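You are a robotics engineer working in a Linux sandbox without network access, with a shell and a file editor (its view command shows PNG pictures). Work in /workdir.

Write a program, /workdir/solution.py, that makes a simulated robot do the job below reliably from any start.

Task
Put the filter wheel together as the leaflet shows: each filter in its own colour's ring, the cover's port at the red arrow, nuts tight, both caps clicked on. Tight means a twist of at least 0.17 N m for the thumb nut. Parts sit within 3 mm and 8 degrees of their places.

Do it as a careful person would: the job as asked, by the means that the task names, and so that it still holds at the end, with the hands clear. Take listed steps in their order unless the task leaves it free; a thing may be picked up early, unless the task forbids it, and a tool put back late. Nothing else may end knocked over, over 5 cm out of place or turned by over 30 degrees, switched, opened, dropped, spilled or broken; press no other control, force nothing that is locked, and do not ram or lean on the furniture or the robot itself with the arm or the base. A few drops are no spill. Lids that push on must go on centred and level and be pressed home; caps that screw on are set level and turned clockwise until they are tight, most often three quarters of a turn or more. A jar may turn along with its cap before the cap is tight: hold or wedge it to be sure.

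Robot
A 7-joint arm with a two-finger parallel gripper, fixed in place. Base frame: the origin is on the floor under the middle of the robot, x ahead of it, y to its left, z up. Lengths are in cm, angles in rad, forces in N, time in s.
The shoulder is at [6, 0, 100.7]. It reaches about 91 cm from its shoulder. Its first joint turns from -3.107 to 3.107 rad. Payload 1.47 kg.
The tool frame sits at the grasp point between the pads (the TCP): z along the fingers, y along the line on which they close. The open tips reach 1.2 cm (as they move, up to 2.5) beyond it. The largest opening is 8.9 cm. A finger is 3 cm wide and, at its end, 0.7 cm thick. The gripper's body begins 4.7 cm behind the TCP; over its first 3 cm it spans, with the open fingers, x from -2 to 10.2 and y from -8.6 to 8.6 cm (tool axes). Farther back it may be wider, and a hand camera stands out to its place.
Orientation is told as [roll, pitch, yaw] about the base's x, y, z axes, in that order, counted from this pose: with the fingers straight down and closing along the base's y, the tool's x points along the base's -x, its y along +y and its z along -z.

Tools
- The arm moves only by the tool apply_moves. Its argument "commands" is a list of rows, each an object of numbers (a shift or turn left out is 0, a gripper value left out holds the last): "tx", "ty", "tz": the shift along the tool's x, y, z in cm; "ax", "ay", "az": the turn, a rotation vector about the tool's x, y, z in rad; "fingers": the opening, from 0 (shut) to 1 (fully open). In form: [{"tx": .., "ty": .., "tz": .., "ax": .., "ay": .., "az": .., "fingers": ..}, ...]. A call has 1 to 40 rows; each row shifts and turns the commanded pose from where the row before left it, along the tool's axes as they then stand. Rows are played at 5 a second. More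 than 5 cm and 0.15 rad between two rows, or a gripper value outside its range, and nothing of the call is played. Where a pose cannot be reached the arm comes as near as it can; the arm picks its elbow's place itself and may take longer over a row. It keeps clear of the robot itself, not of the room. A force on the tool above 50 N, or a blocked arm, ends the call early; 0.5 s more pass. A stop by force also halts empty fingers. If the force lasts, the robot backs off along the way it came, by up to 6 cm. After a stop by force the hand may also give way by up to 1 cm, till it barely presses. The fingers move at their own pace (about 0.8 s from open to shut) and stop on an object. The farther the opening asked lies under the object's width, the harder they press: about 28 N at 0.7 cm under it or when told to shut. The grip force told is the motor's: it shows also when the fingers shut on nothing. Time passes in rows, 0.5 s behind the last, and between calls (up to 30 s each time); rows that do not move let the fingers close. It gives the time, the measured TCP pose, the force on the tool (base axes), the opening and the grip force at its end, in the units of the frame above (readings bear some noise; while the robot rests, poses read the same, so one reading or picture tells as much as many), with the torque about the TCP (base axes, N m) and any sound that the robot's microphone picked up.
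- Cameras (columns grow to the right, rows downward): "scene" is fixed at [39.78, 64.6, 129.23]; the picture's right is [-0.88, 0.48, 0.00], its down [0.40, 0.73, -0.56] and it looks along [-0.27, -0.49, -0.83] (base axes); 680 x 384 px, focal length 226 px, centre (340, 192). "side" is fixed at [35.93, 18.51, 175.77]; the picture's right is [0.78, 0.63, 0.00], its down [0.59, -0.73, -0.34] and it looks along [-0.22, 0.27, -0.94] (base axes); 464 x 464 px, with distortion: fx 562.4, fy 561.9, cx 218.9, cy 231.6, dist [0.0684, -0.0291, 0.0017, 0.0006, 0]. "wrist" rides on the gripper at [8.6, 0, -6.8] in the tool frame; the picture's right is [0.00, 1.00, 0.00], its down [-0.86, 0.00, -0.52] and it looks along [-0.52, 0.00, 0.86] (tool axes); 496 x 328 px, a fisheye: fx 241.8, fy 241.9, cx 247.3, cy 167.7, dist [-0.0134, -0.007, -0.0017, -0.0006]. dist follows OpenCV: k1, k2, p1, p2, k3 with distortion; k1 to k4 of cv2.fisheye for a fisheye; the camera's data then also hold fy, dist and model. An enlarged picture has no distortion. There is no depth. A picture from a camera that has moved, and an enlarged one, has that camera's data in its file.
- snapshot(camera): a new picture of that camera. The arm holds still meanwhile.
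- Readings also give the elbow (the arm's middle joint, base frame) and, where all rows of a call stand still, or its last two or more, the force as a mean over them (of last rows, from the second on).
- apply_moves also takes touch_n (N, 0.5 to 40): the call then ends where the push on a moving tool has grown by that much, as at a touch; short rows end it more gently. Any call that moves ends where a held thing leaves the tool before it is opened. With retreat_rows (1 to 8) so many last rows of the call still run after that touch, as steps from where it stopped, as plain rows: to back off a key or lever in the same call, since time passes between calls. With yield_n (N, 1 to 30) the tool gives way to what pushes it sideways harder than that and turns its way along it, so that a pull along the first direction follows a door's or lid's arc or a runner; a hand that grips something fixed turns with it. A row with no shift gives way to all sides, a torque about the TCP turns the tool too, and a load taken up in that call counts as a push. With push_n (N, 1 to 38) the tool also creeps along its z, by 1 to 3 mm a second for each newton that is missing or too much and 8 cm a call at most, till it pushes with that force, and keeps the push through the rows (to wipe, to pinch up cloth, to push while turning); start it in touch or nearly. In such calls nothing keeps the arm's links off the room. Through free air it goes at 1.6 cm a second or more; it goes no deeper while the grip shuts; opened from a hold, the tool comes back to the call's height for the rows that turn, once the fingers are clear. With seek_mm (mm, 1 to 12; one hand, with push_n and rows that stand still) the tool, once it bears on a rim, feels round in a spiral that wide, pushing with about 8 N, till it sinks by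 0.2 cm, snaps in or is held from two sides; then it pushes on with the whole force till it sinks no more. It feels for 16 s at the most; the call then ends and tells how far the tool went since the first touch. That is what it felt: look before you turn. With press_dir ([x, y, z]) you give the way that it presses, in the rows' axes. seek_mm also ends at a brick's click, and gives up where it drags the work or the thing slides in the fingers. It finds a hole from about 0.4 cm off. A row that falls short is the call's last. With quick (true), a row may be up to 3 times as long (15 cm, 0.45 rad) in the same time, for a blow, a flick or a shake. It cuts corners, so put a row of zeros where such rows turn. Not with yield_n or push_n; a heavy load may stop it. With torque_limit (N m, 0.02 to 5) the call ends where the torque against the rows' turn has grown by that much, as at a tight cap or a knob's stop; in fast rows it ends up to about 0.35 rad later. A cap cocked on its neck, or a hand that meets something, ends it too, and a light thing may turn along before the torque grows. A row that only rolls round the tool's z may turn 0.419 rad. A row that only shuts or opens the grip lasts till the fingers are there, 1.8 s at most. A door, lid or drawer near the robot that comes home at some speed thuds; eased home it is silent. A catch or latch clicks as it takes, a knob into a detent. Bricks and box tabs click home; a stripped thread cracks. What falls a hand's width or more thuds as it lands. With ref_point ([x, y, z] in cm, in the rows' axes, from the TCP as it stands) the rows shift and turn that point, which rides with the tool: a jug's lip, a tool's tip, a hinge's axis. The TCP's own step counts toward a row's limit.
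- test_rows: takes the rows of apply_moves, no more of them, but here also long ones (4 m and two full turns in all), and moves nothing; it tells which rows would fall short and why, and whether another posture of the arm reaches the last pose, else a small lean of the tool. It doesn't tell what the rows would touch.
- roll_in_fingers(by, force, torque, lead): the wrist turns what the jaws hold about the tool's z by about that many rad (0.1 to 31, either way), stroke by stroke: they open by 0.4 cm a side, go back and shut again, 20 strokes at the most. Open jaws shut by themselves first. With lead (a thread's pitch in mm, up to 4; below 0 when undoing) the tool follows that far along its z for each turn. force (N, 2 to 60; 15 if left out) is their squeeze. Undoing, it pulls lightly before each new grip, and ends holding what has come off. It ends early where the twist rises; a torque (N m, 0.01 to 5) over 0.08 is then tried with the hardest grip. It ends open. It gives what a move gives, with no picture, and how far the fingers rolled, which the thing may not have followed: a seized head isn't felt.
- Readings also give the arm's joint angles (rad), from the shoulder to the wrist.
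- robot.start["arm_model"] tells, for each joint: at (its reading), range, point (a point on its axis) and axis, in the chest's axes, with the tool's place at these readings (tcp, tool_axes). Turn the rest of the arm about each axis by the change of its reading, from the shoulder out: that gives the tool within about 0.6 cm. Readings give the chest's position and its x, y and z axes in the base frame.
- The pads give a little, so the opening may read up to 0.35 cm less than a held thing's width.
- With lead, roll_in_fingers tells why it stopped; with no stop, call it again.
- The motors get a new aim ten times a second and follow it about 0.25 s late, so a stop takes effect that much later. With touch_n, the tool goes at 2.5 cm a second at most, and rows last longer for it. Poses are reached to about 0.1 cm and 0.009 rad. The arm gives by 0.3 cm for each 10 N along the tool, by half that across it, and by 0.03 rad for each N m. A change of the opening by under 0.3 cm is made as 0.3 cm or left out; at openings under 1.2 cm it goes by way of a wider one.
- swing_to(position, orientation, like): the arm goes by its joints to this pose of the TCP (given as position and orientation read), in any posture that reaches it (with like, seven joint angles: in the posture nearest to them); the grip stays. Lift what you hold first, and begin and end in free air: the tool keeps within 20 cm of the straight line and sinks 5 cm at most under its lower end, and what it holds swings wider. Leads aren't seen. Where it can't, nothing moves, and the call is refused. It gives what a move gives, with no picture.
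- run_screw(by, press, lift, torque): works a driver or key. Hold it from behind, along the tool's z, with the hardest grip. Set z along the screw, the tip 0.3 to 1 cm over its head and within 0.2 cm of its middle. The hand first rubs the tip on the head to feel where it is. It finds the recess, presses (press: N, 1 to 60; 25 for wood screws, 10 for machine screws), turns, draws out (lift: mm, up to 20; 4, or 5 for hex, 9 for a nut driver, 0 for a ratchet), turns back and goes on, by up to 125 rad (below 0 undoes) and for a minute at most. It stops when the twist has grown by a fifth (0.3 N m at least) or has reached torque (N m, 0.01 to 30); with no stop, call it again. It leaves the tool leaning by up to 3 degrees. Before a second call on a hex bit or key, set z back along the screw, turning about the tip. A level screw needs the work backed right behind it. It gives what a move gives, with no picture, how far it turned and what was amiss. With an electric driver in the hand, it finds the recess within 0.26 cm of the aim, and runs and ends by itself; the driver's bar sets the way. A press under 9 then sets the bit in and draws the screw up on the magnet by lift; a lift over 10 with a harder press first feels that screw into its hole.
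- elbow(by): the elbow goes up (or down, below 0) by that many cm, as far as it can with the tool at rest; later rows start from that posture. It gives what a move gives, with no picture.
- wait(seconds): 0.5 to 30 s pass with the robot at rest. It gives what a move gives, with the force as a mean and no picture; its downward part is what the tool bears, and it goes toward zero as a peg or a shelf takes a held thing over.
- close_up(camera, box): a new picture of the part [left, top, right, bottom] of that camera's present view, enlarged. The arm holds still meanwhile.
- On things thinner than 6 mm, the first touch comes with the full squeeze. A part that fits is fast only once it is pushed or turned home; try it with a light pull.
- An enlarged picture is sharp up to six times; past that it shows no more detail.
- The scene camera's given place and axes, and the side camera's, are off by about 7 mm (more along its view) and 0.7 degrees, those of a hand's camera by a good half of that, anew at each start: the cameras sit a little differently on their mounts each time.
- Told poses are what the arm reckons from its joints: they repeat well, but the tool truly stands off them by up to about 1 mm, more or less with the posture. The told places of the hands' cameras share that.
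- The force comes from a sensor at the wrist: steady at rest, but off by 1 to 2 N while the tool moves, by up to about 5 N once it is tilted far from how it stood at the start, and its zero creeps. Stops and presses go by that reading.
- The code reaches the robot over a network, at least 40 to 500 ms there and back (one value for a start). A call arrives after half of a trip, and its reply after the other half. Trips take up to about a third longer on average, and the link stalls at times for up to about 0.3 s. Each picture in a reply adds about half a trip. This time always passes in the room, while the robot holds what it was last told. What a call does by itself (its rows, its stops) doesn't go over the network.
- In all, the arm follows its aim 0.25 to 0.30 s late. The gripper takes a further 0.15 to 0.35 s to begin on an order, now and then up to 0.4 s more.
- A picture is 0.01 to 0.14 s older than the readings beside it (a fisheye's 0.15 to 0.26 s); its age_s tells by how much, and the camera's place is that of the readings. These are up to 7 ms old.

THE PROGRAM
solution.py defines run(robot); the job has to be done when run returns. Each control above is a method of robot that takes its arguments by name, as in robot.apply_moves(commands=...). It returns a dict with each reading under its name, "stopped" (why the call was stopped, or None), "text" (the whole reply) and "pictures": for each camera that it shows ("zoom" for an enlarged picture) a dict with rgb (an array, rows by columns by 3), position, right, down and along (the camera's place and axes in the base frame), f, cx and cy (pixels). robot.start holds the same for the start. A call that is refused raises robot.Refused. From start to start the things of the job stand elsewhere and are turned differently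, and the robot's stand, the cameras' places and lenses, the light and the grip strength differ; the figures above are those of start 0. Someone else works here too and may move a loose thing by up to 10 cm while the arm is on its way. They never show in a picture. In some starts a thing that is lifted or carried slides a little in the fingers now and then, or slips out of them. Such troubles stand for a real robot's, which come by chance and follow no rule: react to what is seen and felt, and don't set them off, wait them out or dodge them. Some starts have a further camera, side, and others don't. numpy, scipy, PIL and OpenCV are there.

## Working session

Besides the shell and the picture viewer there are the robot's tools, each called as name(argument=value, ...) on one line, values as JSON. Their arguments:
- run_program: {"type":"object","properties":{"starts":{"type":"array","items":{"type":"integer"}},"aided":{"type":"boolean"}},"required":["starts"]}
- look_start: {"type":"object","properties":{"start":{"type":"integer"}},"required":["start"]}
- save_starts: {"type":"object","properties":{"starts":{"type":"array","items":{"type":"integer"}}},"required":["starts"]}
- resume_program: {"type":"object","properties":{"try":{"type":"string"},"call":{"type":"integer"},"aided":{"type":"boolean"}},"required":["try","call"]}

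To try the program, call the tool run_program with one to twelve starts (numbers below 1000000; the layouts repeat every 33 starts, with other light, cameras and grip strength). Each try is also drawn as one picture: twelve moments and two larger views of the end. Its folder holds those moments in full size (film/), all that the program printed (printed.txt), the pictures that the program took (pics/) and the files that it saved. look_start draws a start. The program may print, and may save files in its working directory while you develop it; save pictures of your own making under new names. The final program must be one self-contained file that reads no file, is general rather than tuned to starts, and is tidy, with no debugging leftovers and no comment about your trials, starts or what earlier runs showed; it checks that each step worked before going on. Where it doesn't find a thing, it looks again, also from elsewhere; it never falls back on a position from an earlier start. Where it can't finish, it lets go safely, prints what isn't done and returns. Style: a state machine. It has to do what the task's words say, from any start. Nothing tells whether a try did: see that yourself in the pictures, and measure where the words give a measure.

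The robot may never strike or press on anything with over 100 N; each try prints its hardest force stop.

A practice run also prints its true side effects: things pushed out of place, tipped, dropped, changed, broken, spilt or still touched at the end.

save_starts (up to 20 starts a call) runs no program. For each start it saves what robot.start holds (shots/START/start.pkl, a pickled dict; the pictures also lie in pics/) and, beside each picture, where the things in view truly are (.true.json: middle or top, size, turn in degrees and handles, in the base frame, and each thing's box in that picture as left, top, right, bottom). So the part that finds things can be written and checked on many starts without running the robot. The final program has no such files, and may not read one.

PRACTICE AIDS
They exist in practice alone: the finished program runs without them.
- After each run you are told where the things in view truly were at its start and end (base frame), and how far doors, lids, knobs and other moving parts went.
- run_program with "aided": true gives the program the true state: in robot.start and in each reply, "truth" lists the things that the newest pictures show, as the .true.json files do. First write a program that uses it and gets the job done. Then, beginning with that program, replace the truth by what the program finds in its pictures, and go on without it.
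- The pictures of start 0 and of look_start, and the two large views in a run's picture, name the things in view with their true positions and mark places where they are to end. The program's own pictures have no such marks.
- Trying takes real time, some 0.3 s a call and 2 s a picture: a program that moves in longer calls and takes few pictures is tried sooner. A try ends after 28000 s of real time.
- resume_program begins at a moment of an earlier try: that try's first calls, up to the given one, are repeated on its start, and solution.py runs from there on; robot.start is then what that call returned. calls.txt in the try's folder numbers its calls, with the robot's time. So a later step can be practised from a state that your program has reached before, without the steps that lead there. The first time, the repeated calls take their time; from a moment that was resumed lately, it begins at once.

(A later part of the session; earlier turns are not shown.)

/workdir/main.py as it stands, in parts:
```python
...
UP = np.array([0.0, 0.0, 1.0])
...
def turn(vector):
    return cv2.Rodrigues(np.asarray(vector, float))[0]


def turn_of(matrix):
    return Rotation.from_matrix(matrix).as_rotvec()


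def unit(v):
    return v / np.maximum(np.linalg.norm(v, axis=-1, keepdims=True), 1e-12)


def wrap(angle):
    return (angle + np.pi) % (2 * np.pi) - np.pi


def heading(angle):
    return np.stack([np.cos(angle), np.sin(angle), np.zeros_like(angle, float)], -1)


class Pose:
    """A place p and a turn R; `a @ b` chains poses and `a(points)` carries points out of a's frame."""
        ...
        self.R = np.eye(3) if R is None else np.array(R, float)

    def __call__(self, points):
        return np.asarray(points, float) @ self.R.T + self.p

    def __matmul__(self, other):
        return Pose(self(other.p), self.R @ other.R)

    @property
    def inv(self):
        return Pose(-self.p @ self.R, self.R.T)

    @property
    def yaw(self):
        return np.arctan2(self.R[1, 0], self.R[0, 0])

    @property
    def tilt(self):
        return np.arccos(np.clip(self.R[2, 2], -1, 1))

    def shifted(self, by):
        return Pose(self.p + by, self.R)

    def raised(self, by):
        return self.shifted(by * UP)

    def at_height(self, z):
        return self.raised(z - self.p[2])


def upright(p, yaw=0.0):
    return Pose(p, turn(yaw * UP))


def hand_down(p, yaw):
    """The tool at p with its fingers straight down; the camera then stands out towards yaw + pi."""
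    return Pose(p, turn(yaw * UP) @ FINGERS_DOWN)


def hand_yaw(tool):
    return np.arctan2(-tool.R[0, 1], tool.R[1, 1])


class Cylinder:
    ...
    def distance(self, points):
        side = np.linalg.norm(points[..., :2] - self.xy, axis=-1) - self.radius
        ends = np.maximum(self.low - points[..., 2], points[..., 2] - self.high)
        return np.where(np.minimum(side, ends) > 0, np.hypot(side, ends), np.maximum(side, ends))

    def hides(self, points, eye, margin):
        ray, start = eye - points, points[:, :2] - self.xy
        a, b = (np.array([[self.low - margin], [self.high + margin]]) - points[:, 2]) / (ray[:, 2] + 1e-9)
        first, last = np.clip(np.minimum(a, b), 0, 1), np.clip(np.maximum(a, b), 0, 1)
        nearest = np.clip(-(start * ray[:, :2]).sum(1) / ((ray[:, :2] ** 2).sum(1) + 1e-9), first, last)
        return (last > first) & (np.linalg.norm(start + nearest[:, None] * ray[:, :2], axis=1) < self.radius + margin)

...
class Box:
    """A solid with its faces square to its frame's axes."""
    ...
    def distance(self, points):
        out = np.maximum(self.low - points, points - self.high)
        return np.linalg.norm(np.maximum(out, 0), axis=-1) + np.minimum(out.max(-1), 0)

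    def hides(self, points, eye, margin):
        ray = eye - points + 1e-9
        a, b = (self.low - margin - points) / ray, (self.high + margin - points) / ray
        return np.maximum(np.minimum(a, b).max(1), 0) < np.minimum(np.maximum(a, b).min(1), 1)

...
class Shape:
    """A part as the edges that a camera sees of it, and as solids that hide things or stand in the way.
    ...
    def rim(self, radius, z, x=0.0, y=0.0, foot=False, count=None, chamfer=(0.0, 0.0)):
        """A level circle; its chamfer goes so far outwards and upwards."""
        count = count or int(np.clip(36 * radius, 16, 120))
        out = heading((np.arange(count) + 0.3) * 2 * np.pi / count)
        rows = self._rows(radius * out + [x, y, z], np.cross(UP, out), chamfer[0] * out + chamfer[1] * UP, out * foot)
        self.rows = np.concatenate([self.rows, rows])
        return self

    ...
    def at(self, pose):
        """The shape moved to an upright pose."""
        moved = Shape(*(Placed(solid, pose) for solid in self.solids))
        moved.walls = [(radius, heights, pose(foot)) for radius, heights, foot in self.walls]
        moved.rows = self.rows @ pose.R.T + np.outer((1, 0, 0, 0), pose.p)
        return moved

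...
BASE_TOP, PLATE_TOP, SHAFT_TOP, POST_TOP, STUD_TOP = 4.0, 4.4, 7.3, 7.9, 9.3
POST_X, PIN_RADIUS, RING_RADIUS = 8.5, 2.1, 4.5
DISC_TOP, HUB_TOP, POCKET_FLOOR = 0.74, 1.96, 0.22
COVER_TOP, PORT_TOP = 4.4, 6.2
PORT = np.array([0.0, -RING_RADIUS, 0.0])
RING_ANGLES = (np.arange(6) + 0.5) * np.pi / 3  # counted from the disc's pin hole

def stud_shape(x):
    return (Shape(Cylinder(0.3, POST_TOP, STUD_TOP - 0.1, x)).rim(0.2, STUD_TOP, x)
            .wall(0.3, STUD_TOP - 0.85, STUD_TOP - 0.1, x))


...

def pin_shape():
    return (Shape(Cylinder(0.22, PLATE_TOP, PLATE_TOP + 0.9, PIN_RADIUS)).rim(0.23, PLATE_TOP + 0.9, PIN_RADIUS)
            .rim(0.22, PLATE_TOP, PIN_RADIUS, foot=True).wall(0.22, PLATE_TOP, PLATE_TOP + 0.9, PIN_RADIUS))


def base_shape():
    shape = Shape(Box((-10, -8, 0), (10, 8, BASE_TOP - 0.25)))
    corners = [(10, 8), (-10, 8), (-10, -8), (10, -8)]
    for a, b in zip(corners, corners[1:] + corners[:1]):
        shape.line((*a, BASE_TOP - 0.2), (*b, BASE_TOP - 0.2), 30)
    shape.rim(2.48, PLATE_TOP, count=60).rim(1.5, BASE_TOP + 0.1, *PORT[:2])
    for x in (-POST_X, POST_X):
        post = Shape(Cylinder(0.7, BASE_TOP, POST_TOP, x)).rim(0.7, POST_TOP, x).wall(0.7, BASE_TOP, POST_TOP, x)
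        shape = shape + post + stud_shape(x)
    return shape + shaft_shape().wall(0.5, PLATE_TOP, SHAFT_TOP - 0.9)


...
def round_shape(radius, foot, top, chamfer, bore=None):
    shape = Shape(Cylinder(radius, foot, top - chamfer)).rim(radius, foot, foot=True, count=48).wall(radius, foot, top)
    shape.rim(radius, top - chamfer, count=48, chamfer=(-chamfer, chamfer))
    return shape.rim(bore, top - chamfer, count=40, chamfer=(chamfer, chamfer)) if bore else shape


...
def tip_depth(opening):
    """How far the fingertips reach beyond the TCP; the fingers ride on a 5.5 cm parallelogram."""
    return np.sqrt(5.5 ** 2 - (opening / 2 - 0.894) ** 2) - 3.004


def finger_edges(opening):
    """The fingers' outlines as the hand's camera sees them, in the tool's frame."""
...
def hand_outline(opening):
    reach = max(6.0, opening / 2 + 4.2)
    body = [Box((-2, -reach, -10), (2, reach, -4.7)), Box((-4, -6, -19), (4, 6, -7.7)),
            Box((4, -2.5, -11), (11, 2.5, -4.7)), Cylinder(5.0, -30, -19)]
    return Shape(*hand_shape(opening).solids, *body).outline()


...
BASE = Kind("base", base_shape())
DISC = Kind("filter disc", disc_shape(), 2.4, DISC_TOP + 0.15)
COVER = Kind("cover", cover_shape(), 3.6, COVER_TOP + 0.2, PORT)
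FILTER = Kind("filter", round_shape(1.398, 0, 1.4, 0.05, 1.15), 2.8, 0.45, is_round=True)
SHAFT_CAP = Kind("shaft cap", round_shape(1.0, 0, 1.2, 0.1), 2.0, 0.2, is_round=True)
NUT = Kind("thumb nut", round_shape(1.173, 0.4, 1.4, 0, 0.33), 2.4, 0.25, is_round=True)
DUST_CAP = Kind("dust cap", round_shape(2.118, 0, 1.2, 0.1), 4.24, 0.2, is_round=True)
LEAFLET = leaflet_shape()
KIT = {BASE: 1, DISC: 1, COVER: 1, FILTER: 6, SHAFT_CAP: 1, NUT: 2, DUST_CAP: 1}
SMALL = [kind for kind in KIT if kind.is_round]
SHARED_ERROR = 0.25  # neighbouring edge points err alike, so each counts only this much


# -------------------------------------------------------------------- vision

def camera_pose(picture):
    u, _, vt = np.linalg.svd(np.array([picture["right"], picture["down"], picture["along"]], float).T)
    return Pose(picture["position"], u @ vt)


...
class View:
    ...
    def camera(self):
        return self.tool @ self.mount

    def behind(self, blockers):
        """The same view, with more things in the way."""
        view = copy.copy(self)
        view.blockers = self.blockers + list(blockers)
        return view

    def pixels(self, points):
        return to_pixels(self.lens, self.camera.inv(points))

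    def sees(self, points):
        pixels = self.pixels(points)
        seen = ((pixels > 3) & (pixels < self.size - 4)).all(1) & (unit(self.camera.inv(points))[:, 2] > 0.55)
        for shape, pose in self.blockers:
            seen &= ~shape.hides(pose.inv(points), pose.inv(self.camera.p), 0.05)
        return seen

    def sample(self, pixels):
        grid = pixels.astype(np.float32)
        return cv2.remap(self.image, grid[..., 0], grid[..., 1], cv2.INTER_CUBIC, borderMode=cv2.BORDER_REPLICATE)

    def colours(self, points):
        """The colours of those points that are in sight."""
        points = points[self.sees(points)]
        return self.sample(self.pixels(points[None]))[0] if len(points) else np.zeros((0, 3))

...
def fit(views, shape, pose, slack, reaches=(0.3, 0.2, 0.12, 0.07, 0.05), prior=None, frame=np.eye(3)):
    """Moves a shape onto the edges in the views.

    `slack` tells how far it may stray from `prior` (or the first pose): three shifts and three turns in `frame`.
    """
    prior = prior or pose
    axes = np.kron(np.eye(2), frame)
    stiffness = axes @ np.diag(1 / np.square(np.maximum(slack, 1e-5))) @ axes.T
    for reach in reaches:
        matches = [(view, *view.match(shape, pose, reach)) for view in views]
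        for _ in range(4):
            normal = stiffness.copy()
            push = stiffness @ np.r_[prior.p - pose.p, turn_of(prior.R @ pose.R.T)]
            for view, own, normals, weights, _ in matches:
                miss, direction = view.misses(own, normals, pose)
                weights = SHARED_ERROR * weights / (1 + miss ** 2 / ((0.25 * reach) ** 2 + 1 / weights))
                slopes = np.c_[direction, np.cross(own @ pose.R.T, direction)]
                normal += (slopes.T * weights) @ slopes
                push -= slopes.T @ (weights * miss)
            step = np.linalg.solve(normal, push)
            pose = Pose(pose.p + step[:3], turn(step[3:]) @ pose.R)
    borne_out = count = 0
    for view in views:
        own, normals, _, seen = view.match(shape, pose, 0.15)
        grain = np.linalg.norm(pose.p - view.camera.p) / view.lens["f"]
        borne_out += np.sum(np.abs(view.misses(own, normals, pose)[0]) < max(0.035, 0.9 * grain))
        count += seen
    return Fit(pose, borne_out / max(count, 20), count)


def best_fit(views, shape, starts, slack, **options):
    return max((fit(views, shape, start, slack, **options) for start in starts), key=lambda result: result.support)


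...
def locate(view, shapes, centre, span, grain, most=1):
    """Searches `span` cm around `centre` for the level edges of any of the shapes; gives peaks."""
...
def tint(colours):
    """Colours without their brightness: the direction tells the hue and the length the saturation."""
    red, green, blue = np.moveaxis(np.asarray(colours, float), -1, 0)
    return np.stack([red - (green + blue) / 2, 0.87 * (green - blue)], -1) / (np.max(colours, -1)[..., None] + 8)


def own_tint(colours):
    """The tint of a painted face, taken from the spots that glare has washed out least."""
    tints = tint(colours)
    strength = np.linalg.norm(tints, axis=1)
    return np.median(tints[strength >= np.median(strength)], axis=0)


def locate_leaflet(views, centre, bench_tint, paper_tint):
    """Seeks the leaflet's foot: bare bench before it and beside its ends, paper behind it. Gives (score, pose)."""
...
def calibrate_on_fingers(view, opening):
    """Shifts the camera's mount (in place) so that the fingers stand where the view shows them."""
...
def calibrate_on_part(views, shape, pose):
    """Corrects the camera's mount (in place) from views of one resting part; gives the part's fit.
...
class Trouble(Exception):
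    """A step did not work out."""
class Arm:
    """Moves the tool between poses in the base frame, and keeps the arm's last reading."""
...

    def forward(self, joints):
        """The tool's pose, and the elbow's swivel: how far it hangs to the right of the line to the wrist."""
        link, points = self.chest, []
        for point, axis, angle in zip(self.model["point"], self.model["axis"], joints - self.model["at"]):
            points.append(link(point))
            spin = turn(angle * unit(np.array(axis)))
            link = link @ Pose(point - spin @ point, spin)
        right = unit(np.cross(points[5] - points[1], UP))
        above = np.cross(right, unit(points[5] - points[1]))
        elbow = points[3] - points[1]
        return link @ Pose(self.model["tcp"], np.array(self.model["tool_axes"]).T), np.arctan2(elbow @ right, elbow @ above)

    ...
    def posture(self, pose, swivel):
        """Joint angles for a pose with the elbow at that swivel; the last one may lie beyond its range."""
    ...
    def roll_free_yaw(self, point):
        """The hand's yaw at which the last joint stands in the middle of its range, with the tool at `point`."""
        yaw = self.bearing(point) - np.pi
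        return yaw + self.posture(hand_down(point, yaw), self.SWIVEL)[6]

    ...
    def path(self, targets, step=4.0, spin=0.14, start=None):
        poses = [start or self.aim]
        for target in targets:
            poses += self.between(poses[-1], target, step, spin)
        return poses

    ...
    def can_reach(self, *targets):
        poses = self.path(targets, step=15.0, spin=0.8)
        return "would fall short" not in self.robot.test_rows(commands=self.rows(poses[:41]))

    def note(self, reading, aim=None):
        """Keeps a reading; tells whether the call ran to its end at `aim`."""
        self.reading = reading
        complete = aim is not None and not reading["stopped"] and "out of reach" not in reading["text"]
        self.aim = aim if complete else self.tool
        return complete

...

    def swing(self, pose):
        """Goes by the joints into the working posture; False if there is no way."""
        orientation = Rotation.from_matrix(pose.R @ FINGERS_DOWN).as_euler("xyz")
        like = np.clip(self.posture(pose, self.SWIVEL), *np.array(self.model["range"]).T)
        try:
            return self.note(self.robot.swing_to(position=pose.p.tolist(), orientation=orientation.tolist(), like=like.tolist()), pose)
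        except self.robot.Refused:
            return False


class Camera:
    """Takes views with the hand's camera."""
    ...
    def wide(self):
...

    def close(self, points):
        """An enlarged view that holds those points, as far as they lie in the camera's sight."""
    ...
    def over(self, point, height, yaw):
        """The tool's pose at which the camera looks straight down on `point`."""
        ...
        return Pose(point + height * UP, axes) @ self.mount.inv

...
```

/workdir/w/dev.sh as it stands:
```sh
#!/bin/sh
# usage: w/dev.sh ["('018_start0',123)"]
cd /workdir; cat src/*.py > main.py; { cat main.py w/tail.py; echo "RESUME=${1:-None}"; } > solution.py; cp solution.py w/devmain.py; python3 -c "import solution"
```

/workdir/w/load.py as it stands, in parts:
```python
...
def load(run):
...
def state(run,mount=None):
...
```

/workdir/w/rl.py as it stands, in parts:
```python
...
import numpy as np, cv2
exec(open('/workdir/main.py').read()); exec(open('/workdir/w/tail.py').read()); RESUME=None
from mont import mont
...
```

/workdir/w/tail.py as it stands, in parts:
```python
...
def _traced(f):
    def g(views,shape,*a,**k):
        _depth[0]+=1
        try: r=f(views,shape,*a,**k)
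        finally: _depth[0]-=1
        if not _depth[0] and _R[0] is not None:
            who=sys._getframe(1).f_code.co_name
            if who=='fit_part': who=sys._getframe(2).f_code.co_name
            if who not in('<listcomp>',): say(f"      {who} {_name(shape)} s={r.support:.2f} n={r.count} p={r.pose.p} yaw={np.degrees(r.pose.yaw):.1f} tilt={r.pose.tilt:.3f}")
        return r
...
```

View /workdir/w/a.png

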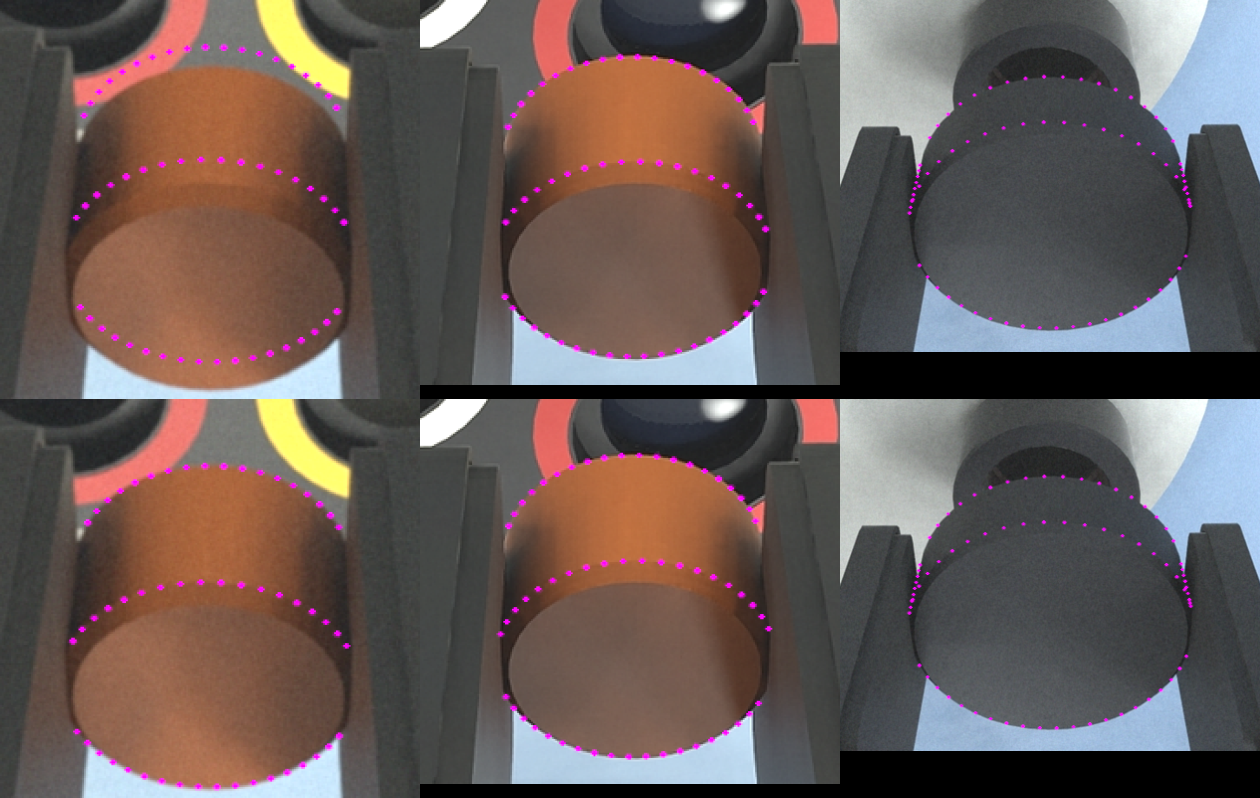

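```bash
cd /workdir; git init -q 2>/dev/null; cp -r src w/src_018; python3 - <<'EOF'
def sub(p,a,b,cnt=1):
    s=open(p).read(); assert a in s,(p,a[:60]); open(p,'w').write(s.replace(a,b) if cnt==0 else s.replace(a,b,cnt))
P='src/20_parts.py'
s=open(P).read(); i=s.index('def pin_shape'); j=s.index('def base_shape'); open(P,'w').write(s[:i]+s[j:])
sub(P,'round_shape(1.173,','round_shape(1.179,')
sub(P,'''SHARED_ERROR = 0.25  # neighbouring edge points err alike, so each counts only this much
''','')
V='src/30_vision.py'
sub(V,'''def camera_pose(picture):''','''SHARED_ERROR = 0.25  # neighbouring edge points err alike, so each counts only this much
EDGE_BIAS = 0.008  # cm; light and blur make a part look so much larger or smaller, and so nearer or farther


def camera_pose(picture):''')
sub(V,'''                normal += (slopes.T * weights) @ slopes
                push -= slopes.T @ (weights * miss)
            step = np.linalg.solve(normal, push)
            pose = Pose(pose.p + step[:3], turn(step[3:]) @ pose.R)
    borne_out''','''                weighted = slopes.T * weights
                if len(own) > 1:
                    swell = (direction * ((own - own.mean(0)) @ pose.R.T)).sum(1) * EDGE_BIAS / np.linalg.norm(own.std(0))
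                    weighted -= np.outer(weighted @ swell, weights * swell) / (1 + weights @ swell ** 2)
                normal += weighted @ slopes
                push -= weighted @ miss
            step = np.linalg.solve(normal, push)
            pose = Pose(pose.p + step[:3], turn(step[3:]) @ pose.R)
    borne_out''')
A='src/40_arm.py'
sub(A,'''        yaw = self.bearing(point) - np.pi
        return yaw + self.posture(hand_down(point, yaw), self.SWIVEL)[6]''','''        yaw = self.bearing(point) - np.pi
        return yaw + self.posture(hand_down(self.within(point, 65.0), yaw), self.SWIVEL)[6]''')
sub(A,'''    def forward(self, joints):''','''    def within(self, point, reach):
        return self.point(min(self.reach(point), reach), self.bearing(point), point[2])

    def forward(self, joints):''')
sub(A,'''    @property
    def swivel(self):
        return self.forward(self.joints)[1]

''','')
sub(A,'''    @property
    def joints(self):
        return np.array(self.reading["joint angles"])

''','')
s=open(A).read(); i=s.index('    def note(self, reading'); j=s.index('    def swing(self')
s=s[:i]+'''    def note(self, reading, poses=()):
        """Keeps a reading, and the pose that the arm is now told to hold; True if it went through all the poses."""
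        self.reading = reading
        complete = bool(poses) and not reading["stopped"] and "out of reach" not in reading["text"]
        self.aim = poses[-1] if complete else self.tool
        if poses and "on the row's line" in reading["text"]:
            self.aim.R = min(poses, key=lambda pose: np.linalg.norm(pose.p - self.aim.p)).R
        return complete

    def move(self, *targets, opening=None, step=4.0, still=0, **options):
        """Goes through the targets; False if a touch, a force or the arm's reach ended that early."""
        poses = self.path(targets, step)
        poses += [poses[-1]] * still
        for first in range(0, len(poses) - 1, 40):
            rows = self.rows(poses[first:first + 41])
            if opening is not None:
                self.asked_opening = opening
                rows[0]["fingers"] = float(opening / self.FULL_OPENING)
            if not self.note(self.robot.apply_moves(commands=rows, **options), poses[first:first + 41]):
                return False
        return True

    def go(self, *targets, within=0.16, **options):
        """A move through free air that ends at rest, `within` cm of the last target by the arm's own reading."""
        for _ in range(3):
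            if not self.move(*targets, still=3, **options):
                raise Trouble("the arm did not get there: " + str(self.reading["stopped"] or "out of reach"))
            off = self.tool.p - self.aim.p
            askew = np.linalg.norm(turn_of(self.aim.R.T @ self.tool.R)) > 0.012
            if np.linalg.norm(off[:2]) < within and abs(off[2]) < 0.16 and not askew:
                break
            self.aim, targets = Pose(self.tool.p, self.tool.R if askew else self.aim.R), targets[-1:]

    def set_fingers(self, opening):
        self.asked_opening = opening
        self.note(self.robot.apply_moves(commands=[{"fingers": float(opening / self.FULL_OPENING)}, {"tz": 0.0}]), [self.aim])

'''+s[j:]
s=s.replace('like=like.tolist()), pose)','like=like.tolist()), [pose])')
open(A,'w').write(s)
EOF
cat > src/50_bench.py <<'EOF'
# --------------------------------------------------------------------- bench

class Part:
    """A part of the kit, where it last rested, and whether it is taken to be there still."""

    def __init__(self, kind, pose, colour=None):
        self.kind, self.pose, self.colour = kind, pose, colour
        self.there, self.mounted = True, False


class Bench:
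    """What is known of the bench: its height, the parts, the leaflet, and the spots where things have stood."""

    def __init__(self):
        self.height, self.leaflet, self.parts, self.spots = None, None, [], []

    def all(self, kind):
        return [part for part in self.parts if part.kind is kind]

    def the(self, kind):
        return self.all(kind)[0]

    @property
    def known(self):
        return [part for part in self.parts if (self.the(BASE) if part.mounted else part).there]

    @property
    def mounted(self):
        return [part for part in self.parts if part.mounted]

    def lacks(self, kind):
        return sum(part.there for part in self.all(kind)) < KIT[kind]

    def obstacles(self, *without):
        things = [(part.kind.shape, part.pose) for part in self.known if part not in without]
        return things + ([(LEAFLET, self.leaflet)] if self.leaflet else [])

    def clearance(self, points, *without):
        """For each point, how far it is from the nearest thing."""
        room = np.full(points.shape[:-1], np.inf)
        for shape, pose in self.obstacles(*without):
            room = np.minimum(room, shape.distance(pose.inv(points)))
        return room

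    @property
    def top(self):
        """The height of the highest part."""
        return max([self.height + STUD_TOP] + [part.pose.p[2] + part.kind.height for part in self.parts])

    def assembly(self):
        """The base with all that is mounted on it, as it shows from above."""
        shape = sum((part.kind.shape.at(self.the(BASE).pose.inv @ part.pose) for part in self.mounted), BASE.shape + Shape())
        shape.rows = shape.rows[~shape.hides(shape.points, 100 * UP, -0.03)]
        return shape

    def note(self, kind, pose, colour=None):
        """Keeps a part that was seen: a new one, or one that has moved."""
        loose = [part for part in self.all(kind) if not part.mounted]
        if len(self.all(kind)) < KIT[kind]:
            self.parts.append(Part(kind, pose, colour))
            self.spots.append(pose.p)
        elif loose:
            self.move(min(loose, key=lambda part: np.linalg.norm(part.colour - colour) if kind is FILTER else part.there), pose)

    def move(self, part, pose):
        """Sets a part's pose; what is mounted goes along with the base."""
        for other in self.mounted if part.kind is BASE else ():
            other.pose = pose @ part.pose.inv @ other.pose
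        part.pose, part.there = pose, True

    def shift_assembly(self, by):
        self.move(self.the(BASE), self.the(BASE).pose.shifted(by * [1, 1, 0]))


class Scout:
    """Finds things with the hand's camera, and takes the hand across the bench without touching them."""

    LOOKOUT_RISE = 17.0  # of the camera, above the shoulder
    HEADROOM = 2.5  # above the highest part, for the empty hand
    CARRY_HEIGHT, CARRY_MARGIN = 2.0, 1.2  # of a load, above the bench and from other things

    def __init__(self, arm, camera, bench):
        self.arm, self.camera, self.bench = arm, camera, bench
        self.first_bearing = arm.bearing(arm.tool.p)

    # ---- moving about

    def cruise_height(self, load=None):
        """The tool's height at which the fingers, or the points of its load, pass over every part."""
        hang = 2.5 if load is None else max(2.5, load[:, 2].max())
        return self.bench.top + self.HEADROOM + hang

    def detour(self, start, goal, outline):
        """Waypoints from start to goal that keep `outline` (tool's frame) off the leaflet."""
        if self.bench.leaflet is None:
            return [start, goal]
        inner = self.arm.point(42.0, (self.arm.bearing(start.p) + self.arm.bearing(goal.p)) / 2, max(start.p[2], goal.p[2]))
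        ways = [[], [Pose(start.p, goal.R)], [Pose(goal.p, start.R)], [Pose(inner, start.R), Pose(inner, goal.R)]]

        def room(poses):
            return LEAFLET.distance(self.bench.leaflet.inv(np.concatenate([pose(outline) for pose in poses]))).min()

        enough = min(3.0, room([start, goal]) - 0.1)
        return [start, *max(ways, key=lambda way: min(enough, room(self.arm.path([*way, goal], 5.0, 0.3, start)))), goal]

    def route(self, goal, load=None, start=None):
        """Waypoints to `goal`: up, across, and no further down than the cruise height."""
        ends = (pose.at_height(max(pose.p[2], self.cruise_height(load))) for pose in (start or self.arm.aim, goal))
        return self.detour(*ends, hand_outline(6.0) if load is None else np.r_[hand_outline(6.0), load])

    def low_route(self, goal, load):
        """Waypoints that carry a load close above the bench, rising only over what is in the way."""
        outline, start = np.r_[hand_outline(self.arm.opening), load], self.arm.aim
        floor = self.bench.height + self.CARRY_HEIGHT - (load @ start.R.T)[:, 2].min()
        heights = np.arange(floor, self.cruise_height(load), 0.5)
        first, *others = self.detour(start.at_height(floor), goal.at_height(floor), outline)
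        poses, needs = self.arm.path(others, 2.0, start=first), []
        for pose in poses:
            points = pose.at_height(0)(outline[outline[:, 2] > -8]) + heights[:, None, None] * UP
            needs.append(np.max(heights[self.bench.clearance(points).min(1) < self.CARRY_MARGIN] + 0.5, initial=floor))
        needs[0], needs[-1] = max(needs[0], start.p[2]), max(needs[-1], goal.p[2])
        hill = np.minimum(np.maximum.accumulate(needs), np.maximum.accumulate(needs[::-1])[::-1])
        index = np.arange(len(poses))
        ramps = (hill - 3.0 * np.maximum(np.abs(index[:, None] - index) - 1, 0)).max(1)
        return [pose.at_height(z) for pose, z in zip(poses, ramps)]

    def travel(self, goal, load=None, opening=None):
        self.arm.go(*self.route(goal, load), opening=opening)

    def take_posture(self):
        """High above the bench, swings the elbow to where it has room for all that follows."""
        arm, height = self.arm, self.arm.shoulder[2] + 6
        bearing = np.clip(arm.bearing(arm.tool.p), 0.0, 1.3)
        stage = hand_down(arm.point(46.0, bearing, height), bearing - np.pi)
        drawn_in = Pose(arm.within(arm.aim.p, 60.0), arm.aim.R)
        arm.move(drawn_in, drawn_in.at_height(max(height, arm.aim.p[2])), stage)
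        arm.swing(stage)

    def hover(self, point, height, yaws=(0.0,)):
        """Stands the tool over a point, at the first of the yaws (from the roll-free one) that can be reached."""
        point = self.arm.within(point + height * UP, 64.0)
        for attempt in range(2):
            for yaw in yaws:
                goal = hand_down(point, self.arm.roll_free_yaw(point) + yaw)
                if self.arm.can_reach(*self.route(goal)):
                    return self.travel(goal)
            if not attempt:
                self.take_posture()
        raise Trouble("the arm cannot get over that place")

    # ---- looking at one thing

    def fit_part(self, view, part, starts, slack, **options):
        return best_fit([view.behind(self.bench.obstacles(part))], part.kind.shape, starts, slack, **options)

    def confirm(self, part):
        """Takes a close look at where a part should rest and corrects its pose; False if it is not there."""
        pose, spin = part.pose, 0 if part.kind.is_round else 0.05
        view = self.camera.close(pose(part.kind.outline))
        for spread, enough in (((0.0,), 0.85), ((-0.4, 0.0, 0.4), 0.62)):
            starts = [pose.shifted([x, y, 0]) for x in spread for y in spread]
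            result = self.fit_part(view, part, starts, (1, 1, 0.02, 0, 0, spin), reaches=(0.35, 0.2, 0.12, 0.08, 0.05))
            if result.support > enough:
                self.bench.move(part, result.pose)
                return True
        part.there = False
        return False

    # ---- searching

    def find_height(self, view):
        """Seeks the disc at all distances from the camera, which gives the bench's height."""
        rings = Shape()
        rings.rows = DISC.shape.rows[DISC.shape.points[:, 2] == DISC_TOP]
        yaws = np.radians(np.arange(0, 60, 10))
        shapes = [rings.at(upright((0, 0, 0), yaw)) for yaw in yaws]
        score, place, index = max((locate(view, shapes, view.camera.p - drop * UP, 0.7 * drop, 0.007 * drop)[0]
                                   for drop in 28 * 1.06 ** np.arange(15)), key=lambda peak: peak[0])
        if score > 0.45:
            pose = fit([view], DISC.shape, upright(place, yaws[index]), (2, 2, 3, 0, 0, 0.2), (0.6, 0.4, 0.3, 0.2)).pose
            result = fit([self.camera.close(pose(DISC.outline))], DISC.shape, pose, (1, 1, 1, 0, 0, 0.1))
            if result.support > 0.65:
                self.bench.height = result.pose.p[2]
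                self.bench.note(DISC, result.pose)

    def find_large(self, view, kind):
        """Seeks the base, the disc or the cover; the disc's yaw comes out only to a sixth of a turn."""
        shape, yaws = kind.shape, np.radians(np.arange(0, 60 if kind is DISC else 360, 6))
        if kind is BASE and self.bench.all(BASE):
            shape, yaws = self.bench.assembly(), self.bench.the(BASE).pose.yaw + np.radians(np.arange(-78, 80, 6))
        shapes = [shape.at(upright((0, 0, 0), yaw)) for yaw in yaws]
        centre = np.r_[view.camera.p[:2], self.bench.height]
        for score, place, index in locate(view, shapes, centre, 0.75 * (view.camera.p[2] - centre[2]), 0.4, 3):
            rough = fit([view], shape, upright(place, yaws[index]), (1, 1, 0.2, 0, 0, 0.1), (0.8, 0.5, 0.3, 0.2))
            if score > 0.3 and rough.support > 0.4 and rough.count > 0.4 * len(shape.points):
                result = fit([self.camera.close(rough.pose(kind.outline))], shape, rough.pose, (1, 1, 0.2, 0, 0, 0.1))
                if result.support > 0.65:
                    return self.bench.note(kind, result.pose.at_height(centre[2]))

    def identify(self, place):
        """Takes a close look at something round, and keeps it if it is one of the small parts."""
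        view = self.camera.close(place + 3 * DUST_CAP.outline).behind(self.bench.obstacles())
        starts = [Pose(place + [x, y, 0]) for x, y in ((0, 0), (0.3, 0), (-0.3, 0), (0, 0.3), (0, -0.3))]
        fits = {kind: best_fit([view], kind.shape, starts, (1, 1, 0.05, 0, 0, 0), reaches=(0.3, 0.2, 0.1)) for kind in SMALL}
        kind = max(fits, key=lambda kind: fits[kind].support * fits[kind].count ** 0.25)
        pose = fits[kind].pose.at_height(place[2])
        face = pose(1.27 * heading(np.linspace(0, 2 * np.pi, 60)) + FILTER.height * UP)
        if fits[kind].support > 0.7 and view.sees(face).mean() > 0.8:
            self.bench.note(kind, pose, own_tint(view.colours(face)))

    def find_small(self, view):
        circles = [Shape().rim(kind.radius, 1.3, count=40) for kind in SMALL]
        centre = np.r_[view.camera.p[:2], self.bench.height]
        drop = view.camera.p[2] - centre[2]
        for score, place, _ in locate(view, circles, centre, 0.75 * drop, drop / 260, 24):
            if score > 0.5 and self.bench.clearance(place + 0.5 * UP) > 0.5 and any(map(self.bench.lacks, SMALL)):
                self.identify(place)

    def find_leaflet(self, views):
        base, ring = self.bench.the(BASE).pose, heading(np.linspace(0, 2 * np.pi, 60))
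        paper = np.concatenate([view.colours(base(7 * ring + BASE_TOP * UP)) for view in views])
        views = [view.behind(self.bench.obstacles()) for view in views]
        bench = np.concatenate([view.colours(base(14 * ring)) for view in views])
        score, pose = locate_leaflet(views, base.p, *(np.median(tint(colours), 0) for colours in (bench, paper)))
        if score > 1.95:
            result = fit(views, LEAFLET, pose, (1, 1, 0, 0, 0, 0.03), (0.8, 0.6, 0.4, 0.3))
            self.bench.leaflet = result.pose if result.support > 0.5 else None

    def take_stock(self, views):
        """Seeks whatever the kit still lacks in the last of the wide views, taken from where the hand stands."""
        for kind in (BASE, DISC, COVER):
            if self.bench.lacks(kind):
                self.find_large(views[-1].behind(self.bench.obstacles()), kind)
        if self.bench.leaflet is None and not self.bench.lacks(BASE):
            self.find_leaflet(views)
        if any(map(self.bench.lacks, SMALL)):
            self.find_small(views[-1].behind(self.bench.obstacles()))

    def survey(self):
        """Looks the bench over from high up, working outwards from what is known, until nothing is missing."""
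        bench, arm, views = self.bench, self.arm, []
        for sweep, reach in enumerate((52.0, 59.0, 42.0)):
            bearings = [b for b in self.first_bearing + np.radians(np.arange(-150, 151, 30) + 10 * sweep) if abs(b) < 2.1]
            left = list(bearings)
            while left and (any(map(bench.lacks, KIT)) or (bench.leaflet is None and len(views) < 6)):
                seen = [arm.bearing(spot) for spot in bench.spots]
                bearing = left.pop(int(np.argmin(np.abs(np.array(left) - np.mean(seen or [self.first_bearing])))))
                if len(seen) > 8 and np.abs(np.array(seen) - bearing).min() > 0.7:
                    continue
                lookout = self.camera.over(arm.point(reach, bearing, arm.shoulder[2]), self.LOOKOUT_RISE, bearing - np.pi / 2)
                way = Pose(arm.within(arm.aim.p, 60.0), arm.aim.R).at_height(max(arm.aim.p[2], lookout.p[2] - 4)), lookout
                if not arm.can_reach(*way):
                    continue
                arm.go(*way)
                views.append(self.camera.wide())
                if bench.height is None:
                    self.find_height(views[-1])
                    if bench.height is None:
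                        continue
                    left = [b for b in bearings if b != bearing]
                self.take_stock(views)
        return not any(map(bench.lacks, KIT))

    def seek_near(self, place):
        """Seeks what is missing around a place, from three sides, and then all over the bench."""
        for yaw in (0.0, 1.6, -1.6):
            self.hover(np.r_[place[:2], self.bench.height], 26.0, (yaw, 0.0))
            self.take_stock([self.camera.wide()])
            if not any(map(self.bench.lacks, KIT)):
                return True
        return self.survey()


EOF
cat > src/60_job.py <<'EOF'
# ----------------------------------------------------------------------- job

class Step:
    """One part and its seat.

    `seat` is the part's final pose in the frame of `host`. The part meets it `mouth` cm higher, and goes in
    freely until it is `rest` cm short of it.
    """

    def __init__(self, name, part, host, seat, mouth, rest=0.0):
        self.name, self.part, self.host, self.seat, self.mouth, self.rest = name, part, host, seat, mouth, rest


class State(enum.Enum):
    SURVEY = enum.auto()
    READ_DISC = enum.auto()
    READ_BASE = enum.auto()
    APPROACH = enum.auto()
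    GRASP = enum.auto()
    BRING_NEARER = enum.auto()
    CARRY = enum.auto()
    ALIGN = enum.auto()
    INSERT = enum.auto()
    PRESS = enum.auto()
    TAMP = enum.auto()
    START_NUT = enum.auto()
    TIGHTEN = enum.auto()
    CHECK = enum.auto()
    FINISH_STEP = enum.auto()
    RECOVER = enum.auto()
    SEARCH = enum.auto()
    RETIRE = enum.auto()
    DONE = enum.auto()


def yellowness(colours):
    return tint(colours) @ [0.5, 0.87]


class Job:
    """The state machine. Each state is the method of its name, which returns the next state or raises Trouble."""

    ATTEMPTS = 10  # troubles in one step before giving up
    TOUCH = 5.0  # N
    UPRIGHT_REACH = 69.5  # from the shoulder, with the fingers straight down
    GIVE = 0.015  # cm for each N across the tool
    NUT_PITCH = 0.1
    NUT_TWISTS = (0.25, 0.215, 0.185)  # N m; the lower ones are for a grip that slips at the higher

    def __init__(self, robot):
        self.robot, self.arm, self.bench = robot, Arm(robot), Bench()
        self.camera = Camera(self.arm)
        self.scout = Scout(self.arm, self.camera, self.bench)
        self.state, self.steps, self.ring_colours = State.SURVEY, None, None
        self.hold = None  # the held part's pose in the tool's frame
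        self.take_yaw = self.take_lean = self.place_yaw = 0.0
        self.troubles = self.misses = 0
        self.tamped = self.base_in_doubt = False

    def run(self):
        while self.state is not State.DONE:
            try:
                self.state = getattr(self, self.state.name.lower())()
            except (Trouble, self.robot.Refused) as trouble:
                self.troubles += 1
                print(f"{self.step.name if self.steps else 'looking round'}: {trouble}")
                if self.state is State.RETIRE:
                    break
                self.state = State.RECOVER if self.troubles < self.ATTEMPTS else State.RETIRE
        left = ["all of it"] if self.steps is None else [step.name for step in self.steps]
        print("Not done: " + ", ".join(left) if left else "The filter wheel is put together.")

    @property
    def step(self):
        return self.steps[0]

    @property
    def part(self):
        return self.step.part

    @property
    def kind(self):
        return self.part.kind

    @property
    def seat(self):
        return upright(self.step.host.pose(self.step.seat.p), self.step.host.pose.yaw + self.step.seat.yaw)

    # ---- getting to know the kit

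    def survey(self):
        arm = self.arm
        self.scout.take_posture()
        for yaw in (0.0, 1.0, -1.0):
            arm.go(hand_down(arm.aim.p, hand_yaw(arm.aim) + yaw), opening=4.4)
            if calibrate_on_fingers(self.camera.close(arm.tool(finger_edges(arm.opening).points)), arm.opening):
                break
        if not self.scout.survey():
            print("Not found: " + ", ".join(kind.name for kind in KIT if self.bench.lacks(kind)))
            return State.RETIRE
        return State.READ_DISC

    def visit(self, part, height, yaws=(0.0, 1.0, -1.0)):
        """Stands over a part and confirms it there, seeking it first if it has moved."""
        for _ in range(3):
            self.scout.hover(part.pose.p, height, yaws)
            if self.scout.confirm(part):
                return
            if not self.scout.seek_near(part.pose.p):
                break
        raise Trouble(f"the {part.kind.name} is not to be found")

    def read_disc(self):
        """Turns the hand over the disc: that calibrates the camera and shows the pin hole and the rings' colours."""
        disc, views = self.bench.the(DISC), []
        self.visit(disc, 0.0)
        middle = hand_yaw(self.arm.aim)
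        for yaw in (-1.7, 0.0, 1.7):
            self.scout.travel(hand_down(disc.pose.p, middle + yaw))
            views.append(self.camera.close(disc.pose(DISC.outline)).behind(self.bench.obstacles(disc)))
        if fit(views[-1:], DISC.shape, disc.pose, (1, 1, 1, 0, 0, 0.1), (0.5, 0.35, 0.2, 0.1)).support < 0.6:
            raise Trouble("the disc is not where it was")
        result = calibrate_on_part(views, DISC.shape, disc.pose)
        if result.support < 0.7:
            raise Trouble("the views of the disc do not agree")
        self.bench.height = result.pose.p[2]
        disc.pose = self.turn_to_pin_hole(views, upright(result.pose.p, result.pose.yaw))
        for part in self.bench.parts:
            part.pose = part.pose.at_height(self.bench.height)
        paint = 1.73 * heading(np.linspace(0, 2 * np.pi, 40)) + DISC_TOP * UP
        self.ring_colours = [own_tint(np.concatenate([view.colours(disc.pose(paint + centre)) for view in views]))
                             for centre in RING_RADIUS * heading(RING_ANGLES)]
        return State.READ_BASE

    @staticmethod
    def turn_to_pin_hole(views, pose):
        """Of the six poses that fit the disc's rings, the one that fits the brass ring too."""
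        brass = 0.38 * heading(np.linspace(0, 2 * np.pi, 24)) + [PIN_RADIUS, 0, DISC_TOP]
        views = [view.behind([(Shape(DISC.shape.solids[1]), pose)]) for view in views]
        poses = [pose @ upright((0, 0, 0), angle) for angle in SIXTHS]
        scores = [yellowness(np.concatenate([view.colours(pose(brass)) for view in views])).sum() / (24 * len(views)) for pose in poses]
        if max(scores) < np.median(scores) + 0.1:
            raise Trouble("the disc's brass ring does not show")
        return poses[int(np.argmax(scores))]

    def read_base(self):
        """Finds the red arrow and the drive pin, and lays down the steps in the leaflet's order."""
        bench, base = self.bench, self.bench.the(BASE)
        arrow = np.array([(x, y, BASE_TOP) for x in (-0.15, 0, 0.15) for y in (-7.5, -7.3, -7.1)])
        pins = PIN_RADIUS * heading(SIXTHS) + (PLATE_TOP + np.linspace(0.2, 1.0, 5))[:, None, None] * UP
        arrow_scores = pin_scores = 0
        for yaw in (0.8, -0.8):
            self.visit(base, 19.0, (yaw, -yaw, 0.0))
            view = self.camera.close(base.pose(BASE.outline))
            arrow_scores += np.array([tint(view.colours(base.pose(arrow * [1, side, 1])))[:, 0].sum() for side in (1, -1)])
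            view = self.camera.close(base.pose(1.5 * DUST_CAP.outline + PLATE_TOP * UP))
            pin_scores += yellowness(view.sample(view.pixels(base.pose(pins)))).mean(0)
        if pin_scores.max() < np.median(pin_scores) + 0.15 or abs(arrow_scores[0] - arrow_scores[1]) < 0.5:
            raise Trouble("the base's drive pin or red arrow does not show")
        pin = SIXTHS[pin_scores.argmax()]
        if arrow_scores[1] > arrow_scores[0]:
            base.pose, pin = base.pose @ upright((0, 0, 0), np.pi), pin + np.pi

        disc, cover, filters = bench.the(DISC), bench.the(COVER), bench.all(FILTER)
        _, order = linear_sum_assignment([[np.linalg.norm(part.colour - ring) for part in filters] for ring in self.ring_colours])
        self.steps = [Step("disc onto the shaft", disc, base, upright(PLATE_TOP * UP, pin), SHAFT_TOP - PLATE_TOP),
                      Step("shaft cap", bench.the(SHAFT_CAP), disc, Pose(HUB_TOP * UP), 0.94, 0.24)]
        self.steps += [Step(f"filter {number + 1}", filters[index], disc, Pose(RING_RADIUS * heading(angle) + POCKET_FLOOR * UP), 0.52, 0.05)
                       for number, (index, angle) in enumerate(zip(order, RING_ANGLES))]
        self.steps += [Step("cover", cover, base, Pose(BASE_TOP * UP), 2.1)]
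        self.steps += [Step(f"thumb nut {number + 1}", nut, base, Pose((x, 0, BASE_TOP + COVER_TOP)), 0.9, 0.66)
                       for number, (nut, x) in enumerate(zip(bench.all(NUT), (POST_X, -POST_X)))]
        self.steps += [Step("dust cap", bench.the(DUST_CAP), cover, Pose(PORT + (PORT_TOP - 0.94) * UP), 0.94, 0.14)]
        self.troubles = 0
        return State.APPROACH

    # ---- fetching a part

    def gripping(self, pose, yaw, lean=0.0):
        """The tool's pose that grips the part when that stands at `pose`; a leaning hand uses its fingers' lower corner."""
        kind, axes = self.kind, hand_down(pose.p, yaw).R @ turn([0, lean, 0])
        if not lean:
            return Pose(pose(kind.grip) + tip_depth(kind.width) * UP, axes)
        grip = 0.2 * UP if kind.is_round else kind.grip
        return Pose(pose(grip) + 0.5 * np.sin(lean) * UP, axes) @ Pose((1.0, 0, -tip_depth(kind.width)))

    def yaw_costs(self, pose, yaws, opening, lean=0.0):
        """How awkward each yaw of the hand is with the part at `pose`: close to other things, or to the wrist's limit."""
        outline, middle = hand_outline(opening), self.arm.roll_free_yaw(pose.p)
        points = np.array([self.gripping(pose, yaw, lean).raised(0.6)(outline) for yaw in yaws])
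        room = self.bench.clearance(points, self.part).min(1)
        return 12 * np.maximum(0.7 - room, 0) ** 2 + np.maximum(np.abs(wrap(yaws - middle)) - 1.3, 0) ** 2

    def upright_grips(self):
        """Ways to take the part and to seat it, the best first: yaw and lean for taking, and yaw for seating."""
        kind, pose, seat = self.kind, self.part.pose, self.seat
        turns = np.radians(np.arange(0, 360, 10))
        take_yaws, place_yaws = pose.yaw + turns, seat.yaw + turns
        take, place = self.yaw_costs(pose, take_yaws, kind.width + 1.2), self.yaw_costs(seat, place_yaws, kind.width + 0.7)
        if kind is NUT:
            place = 2 * wrap(place_yaws - self.arm.roll_free_yaw(seat.p) - 2.0) ** 2  # leaves room to start the nut
        if kind is COVER:
            take = take + 12 * np.sin(turns) ** 2  # jaws that close towards its middle keep it level
        costs = take[:, None] + place + 0.05 * np.abs(wrap(take_yaws[:, None] - place_yaws))
        if not kind.is_round:
            costs = costs + 1e3 * (1 - np.eye(len(turns)))
        for _ in range(5):
            i, j = np.unravel_index(costs.argmin(), costs.shape)
            yield take_yaws[i], 0.0, place_yaws[j]
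            costs = costs + 3 * (np.abs(wrap(turns - turns[i])) < 0.5)[:, None] + 3 * (np.abs(wrap(turns - turns[j])) < 0.5)

    def leaning_grips(self):
        """Ways to take a far part with the hand leaning outwards, the least lean first."""
        pose, turns = self.part.pose, np.radians(np.arange(-40, 41, 10))
        yaws = self.arm.bearing(pose.p) - np.pi + turns
        for lean in (0.2, 0.35, 0.5, 0.65, 0.8):
            yield yaws[np.argmin(self.yaw_costs(pose, yaws, self.kind.width + 1.2, lean) + 2 * turns ** 2)], lean, None

    def plan(self):
        """Chooses a grip from which the arm can go on to the seat, or failing that bring the part nearer."""
        arm, route, pose = self.arm, self.scout.route, self.part.pose
        far = arm.reach(pose(self.kind.grip)) > self.UPRIGHT_REACH
        for attempt in range(2):
            for self.take_yaw, self.take_lean, self.place_yaw in self.leaning_grips() if far else self.upright_grips():
                grip = self.gripping(pose, self.take_yaw, self.take_lean)
                onward = [grip.shifted(1.5 * heading(arm.bearing(grip.p)))]
                if not far:
                    goal = self.gripping(self.seat, self.place_yaw)
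                    onward = [*route(goal, (grip.inv @ pose)(self.kind.outline), grip), goal]
                if arm.can_reach(*route(grip), grip, *onward):
                    return grip
            if not attempt:
                self.scout.take_posture()
        raise Trouble("no way to reach both the part and its seat")

    def approach(self):
        if not self.part.there:
            return State.SEARCH
        self.scout.travel(self.plan(), opening=self.kind.width + 1.2)
        if not self.scout.confirm(self.part):
            raise Trouble("the part is not where it was")
        return State.GRASP

    def holding(self):
        return self.arm.reading["grasp_force"] > 5 and -0.35 < self.arm.opening - self.kind.width < 0.25

    def check_hold(self):
        if not self.holding():
            self.hold, self.part.pose = None, self.part.pose.shifted((self.arm.tool.p - self.part.pose.p) * [1, 1, 0])
            raise Trouble("the part has slipped out of the fingers")

    def grasp(self):
        """Lowers the fingers round the part, looks once more, shuts them, and lifts it a little."""
        arm, part = self.arm, self.part
        grip = self.gripping(part.pose, self.take_yaw, self.take_lean)
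        if arm.move(grip.at_height(arm.aim.p[2]), grip.raised(1.0), touch_n=self.TOUCH, step=0.5):
            arm.move(grip, touch_n=self.TOUCH, step=0.25, still=3)
        if arm.tool.p[2] > grip.p[2] + 0.2:
            raise Trouble("the fingers met something on the way down")
        if not self.scout.confirm(part):
            raise Trouble("the part is not where it was")
        off = (self.gripping(part.pose, self.take_yaw, self.take_lean).p - arm.tool.p) * [1, 1, 0]
        if np.linalg.norm(off) > 0.12:
            arm.go(arm.aim.shifted(off), touch_n=self.TOUCH)
        arm.set_fingers(self.kind.width - 1.0)
        if not self.holding():
            raise Trouble("the fingers did not close on the part")
        self.hold = arm.tool.inv @ part.pose
        self.hold.p[1] -= self.hold(self.kind.grip)[1]
        part.there, self.misses, self.tamped = False, 0, False
        lifted = arm.move(arm.aim.raised(1.0), touch_n=self.TOUCH + 2, step=0.25)
        self.check_hold()
        if not lifted and np.linalg.norm(self.seat.inv(part.pose.p)[:2]) < 0.4:
            self.let_go(part.pose)  # it is fast on its seat already
            return State.TIGHTEN if self.kind is NUT else State.TAMP if self.kind.is_round else State.CHECK
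        return State.BRING_NEARER if self.take_lean else State.CARRY

    def let_go(self, pose):
        self.arm.set_fingers(self.kind.width + 0.7)
        self.bench.move(self.part, pose)
        self.hold = None

    def set_down(self, route):
        """Sets the held part on the nearest free spot within easy reach."""
        arm, bench = self.arm, self.bench
        outline = np.r_[hand_outline(self.kind.width + 1.2), self.hold(self.kind.outline)]
        if self.take_lean:
            outline = np.r_[outline, Box((-13, -5, -30), (0, 5, -19)).outline()]  # the wrist hangs low
        start = upright(np.r_[self.part.pose.p[:2], bench.height], (arm.aim @ self.hold).yaw)
        poses = [start.shifted(share * (spot - start.p) * [1, 1, 0]) for spot in bench.spots for share in np.linspace(0, 1, 12)]

        def cost(pose):
            cramped = max(0, 2.0 - bench.clearance((pose @ self.hold.inv)(outline)).min())
            far = max(0, arm.reach(pose(self.kind.grip)) - (self.UPRIGHT_REACH - 3))
            return np.linalg.norm(pose.p - start.p) + 30 * (cramped + far)

        pose = min(poses, key=cost)
        goal = pose @ self.hold.inv
        arm.move(*route(goal, self.hold(self.kind.outline)), step=2.0)
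        self.check_hold()
        arm.move(goal.at_height(arm.aim.p[2]), goal.raised(-1.2), touch_n=self.TOUCH - 1, step=0.3)
        self.check_hold()
        self.let_go(pose)

    def bring_nearer(self):
        self.set_down(self.scout.low_route)
        return State.APPROACH

    def carry(self):
        route = self.scout.low_route(self.seating(self.step.mouth + 2.5), self.hold(self.kind.outline))
        arrived = self.arm.move(*route, step=2.1, still=3)
        self.check_hold()
        if not arrived:
            raise Trouble("the way to the seat was cut short")
        return State.ALIGN

    # ---- seating it

    def seating(self, lift):
        """The tool's pose that holds the part upright, `lift` cm above its seat."""
        seat = self.seat
        if self.kind.is_round:
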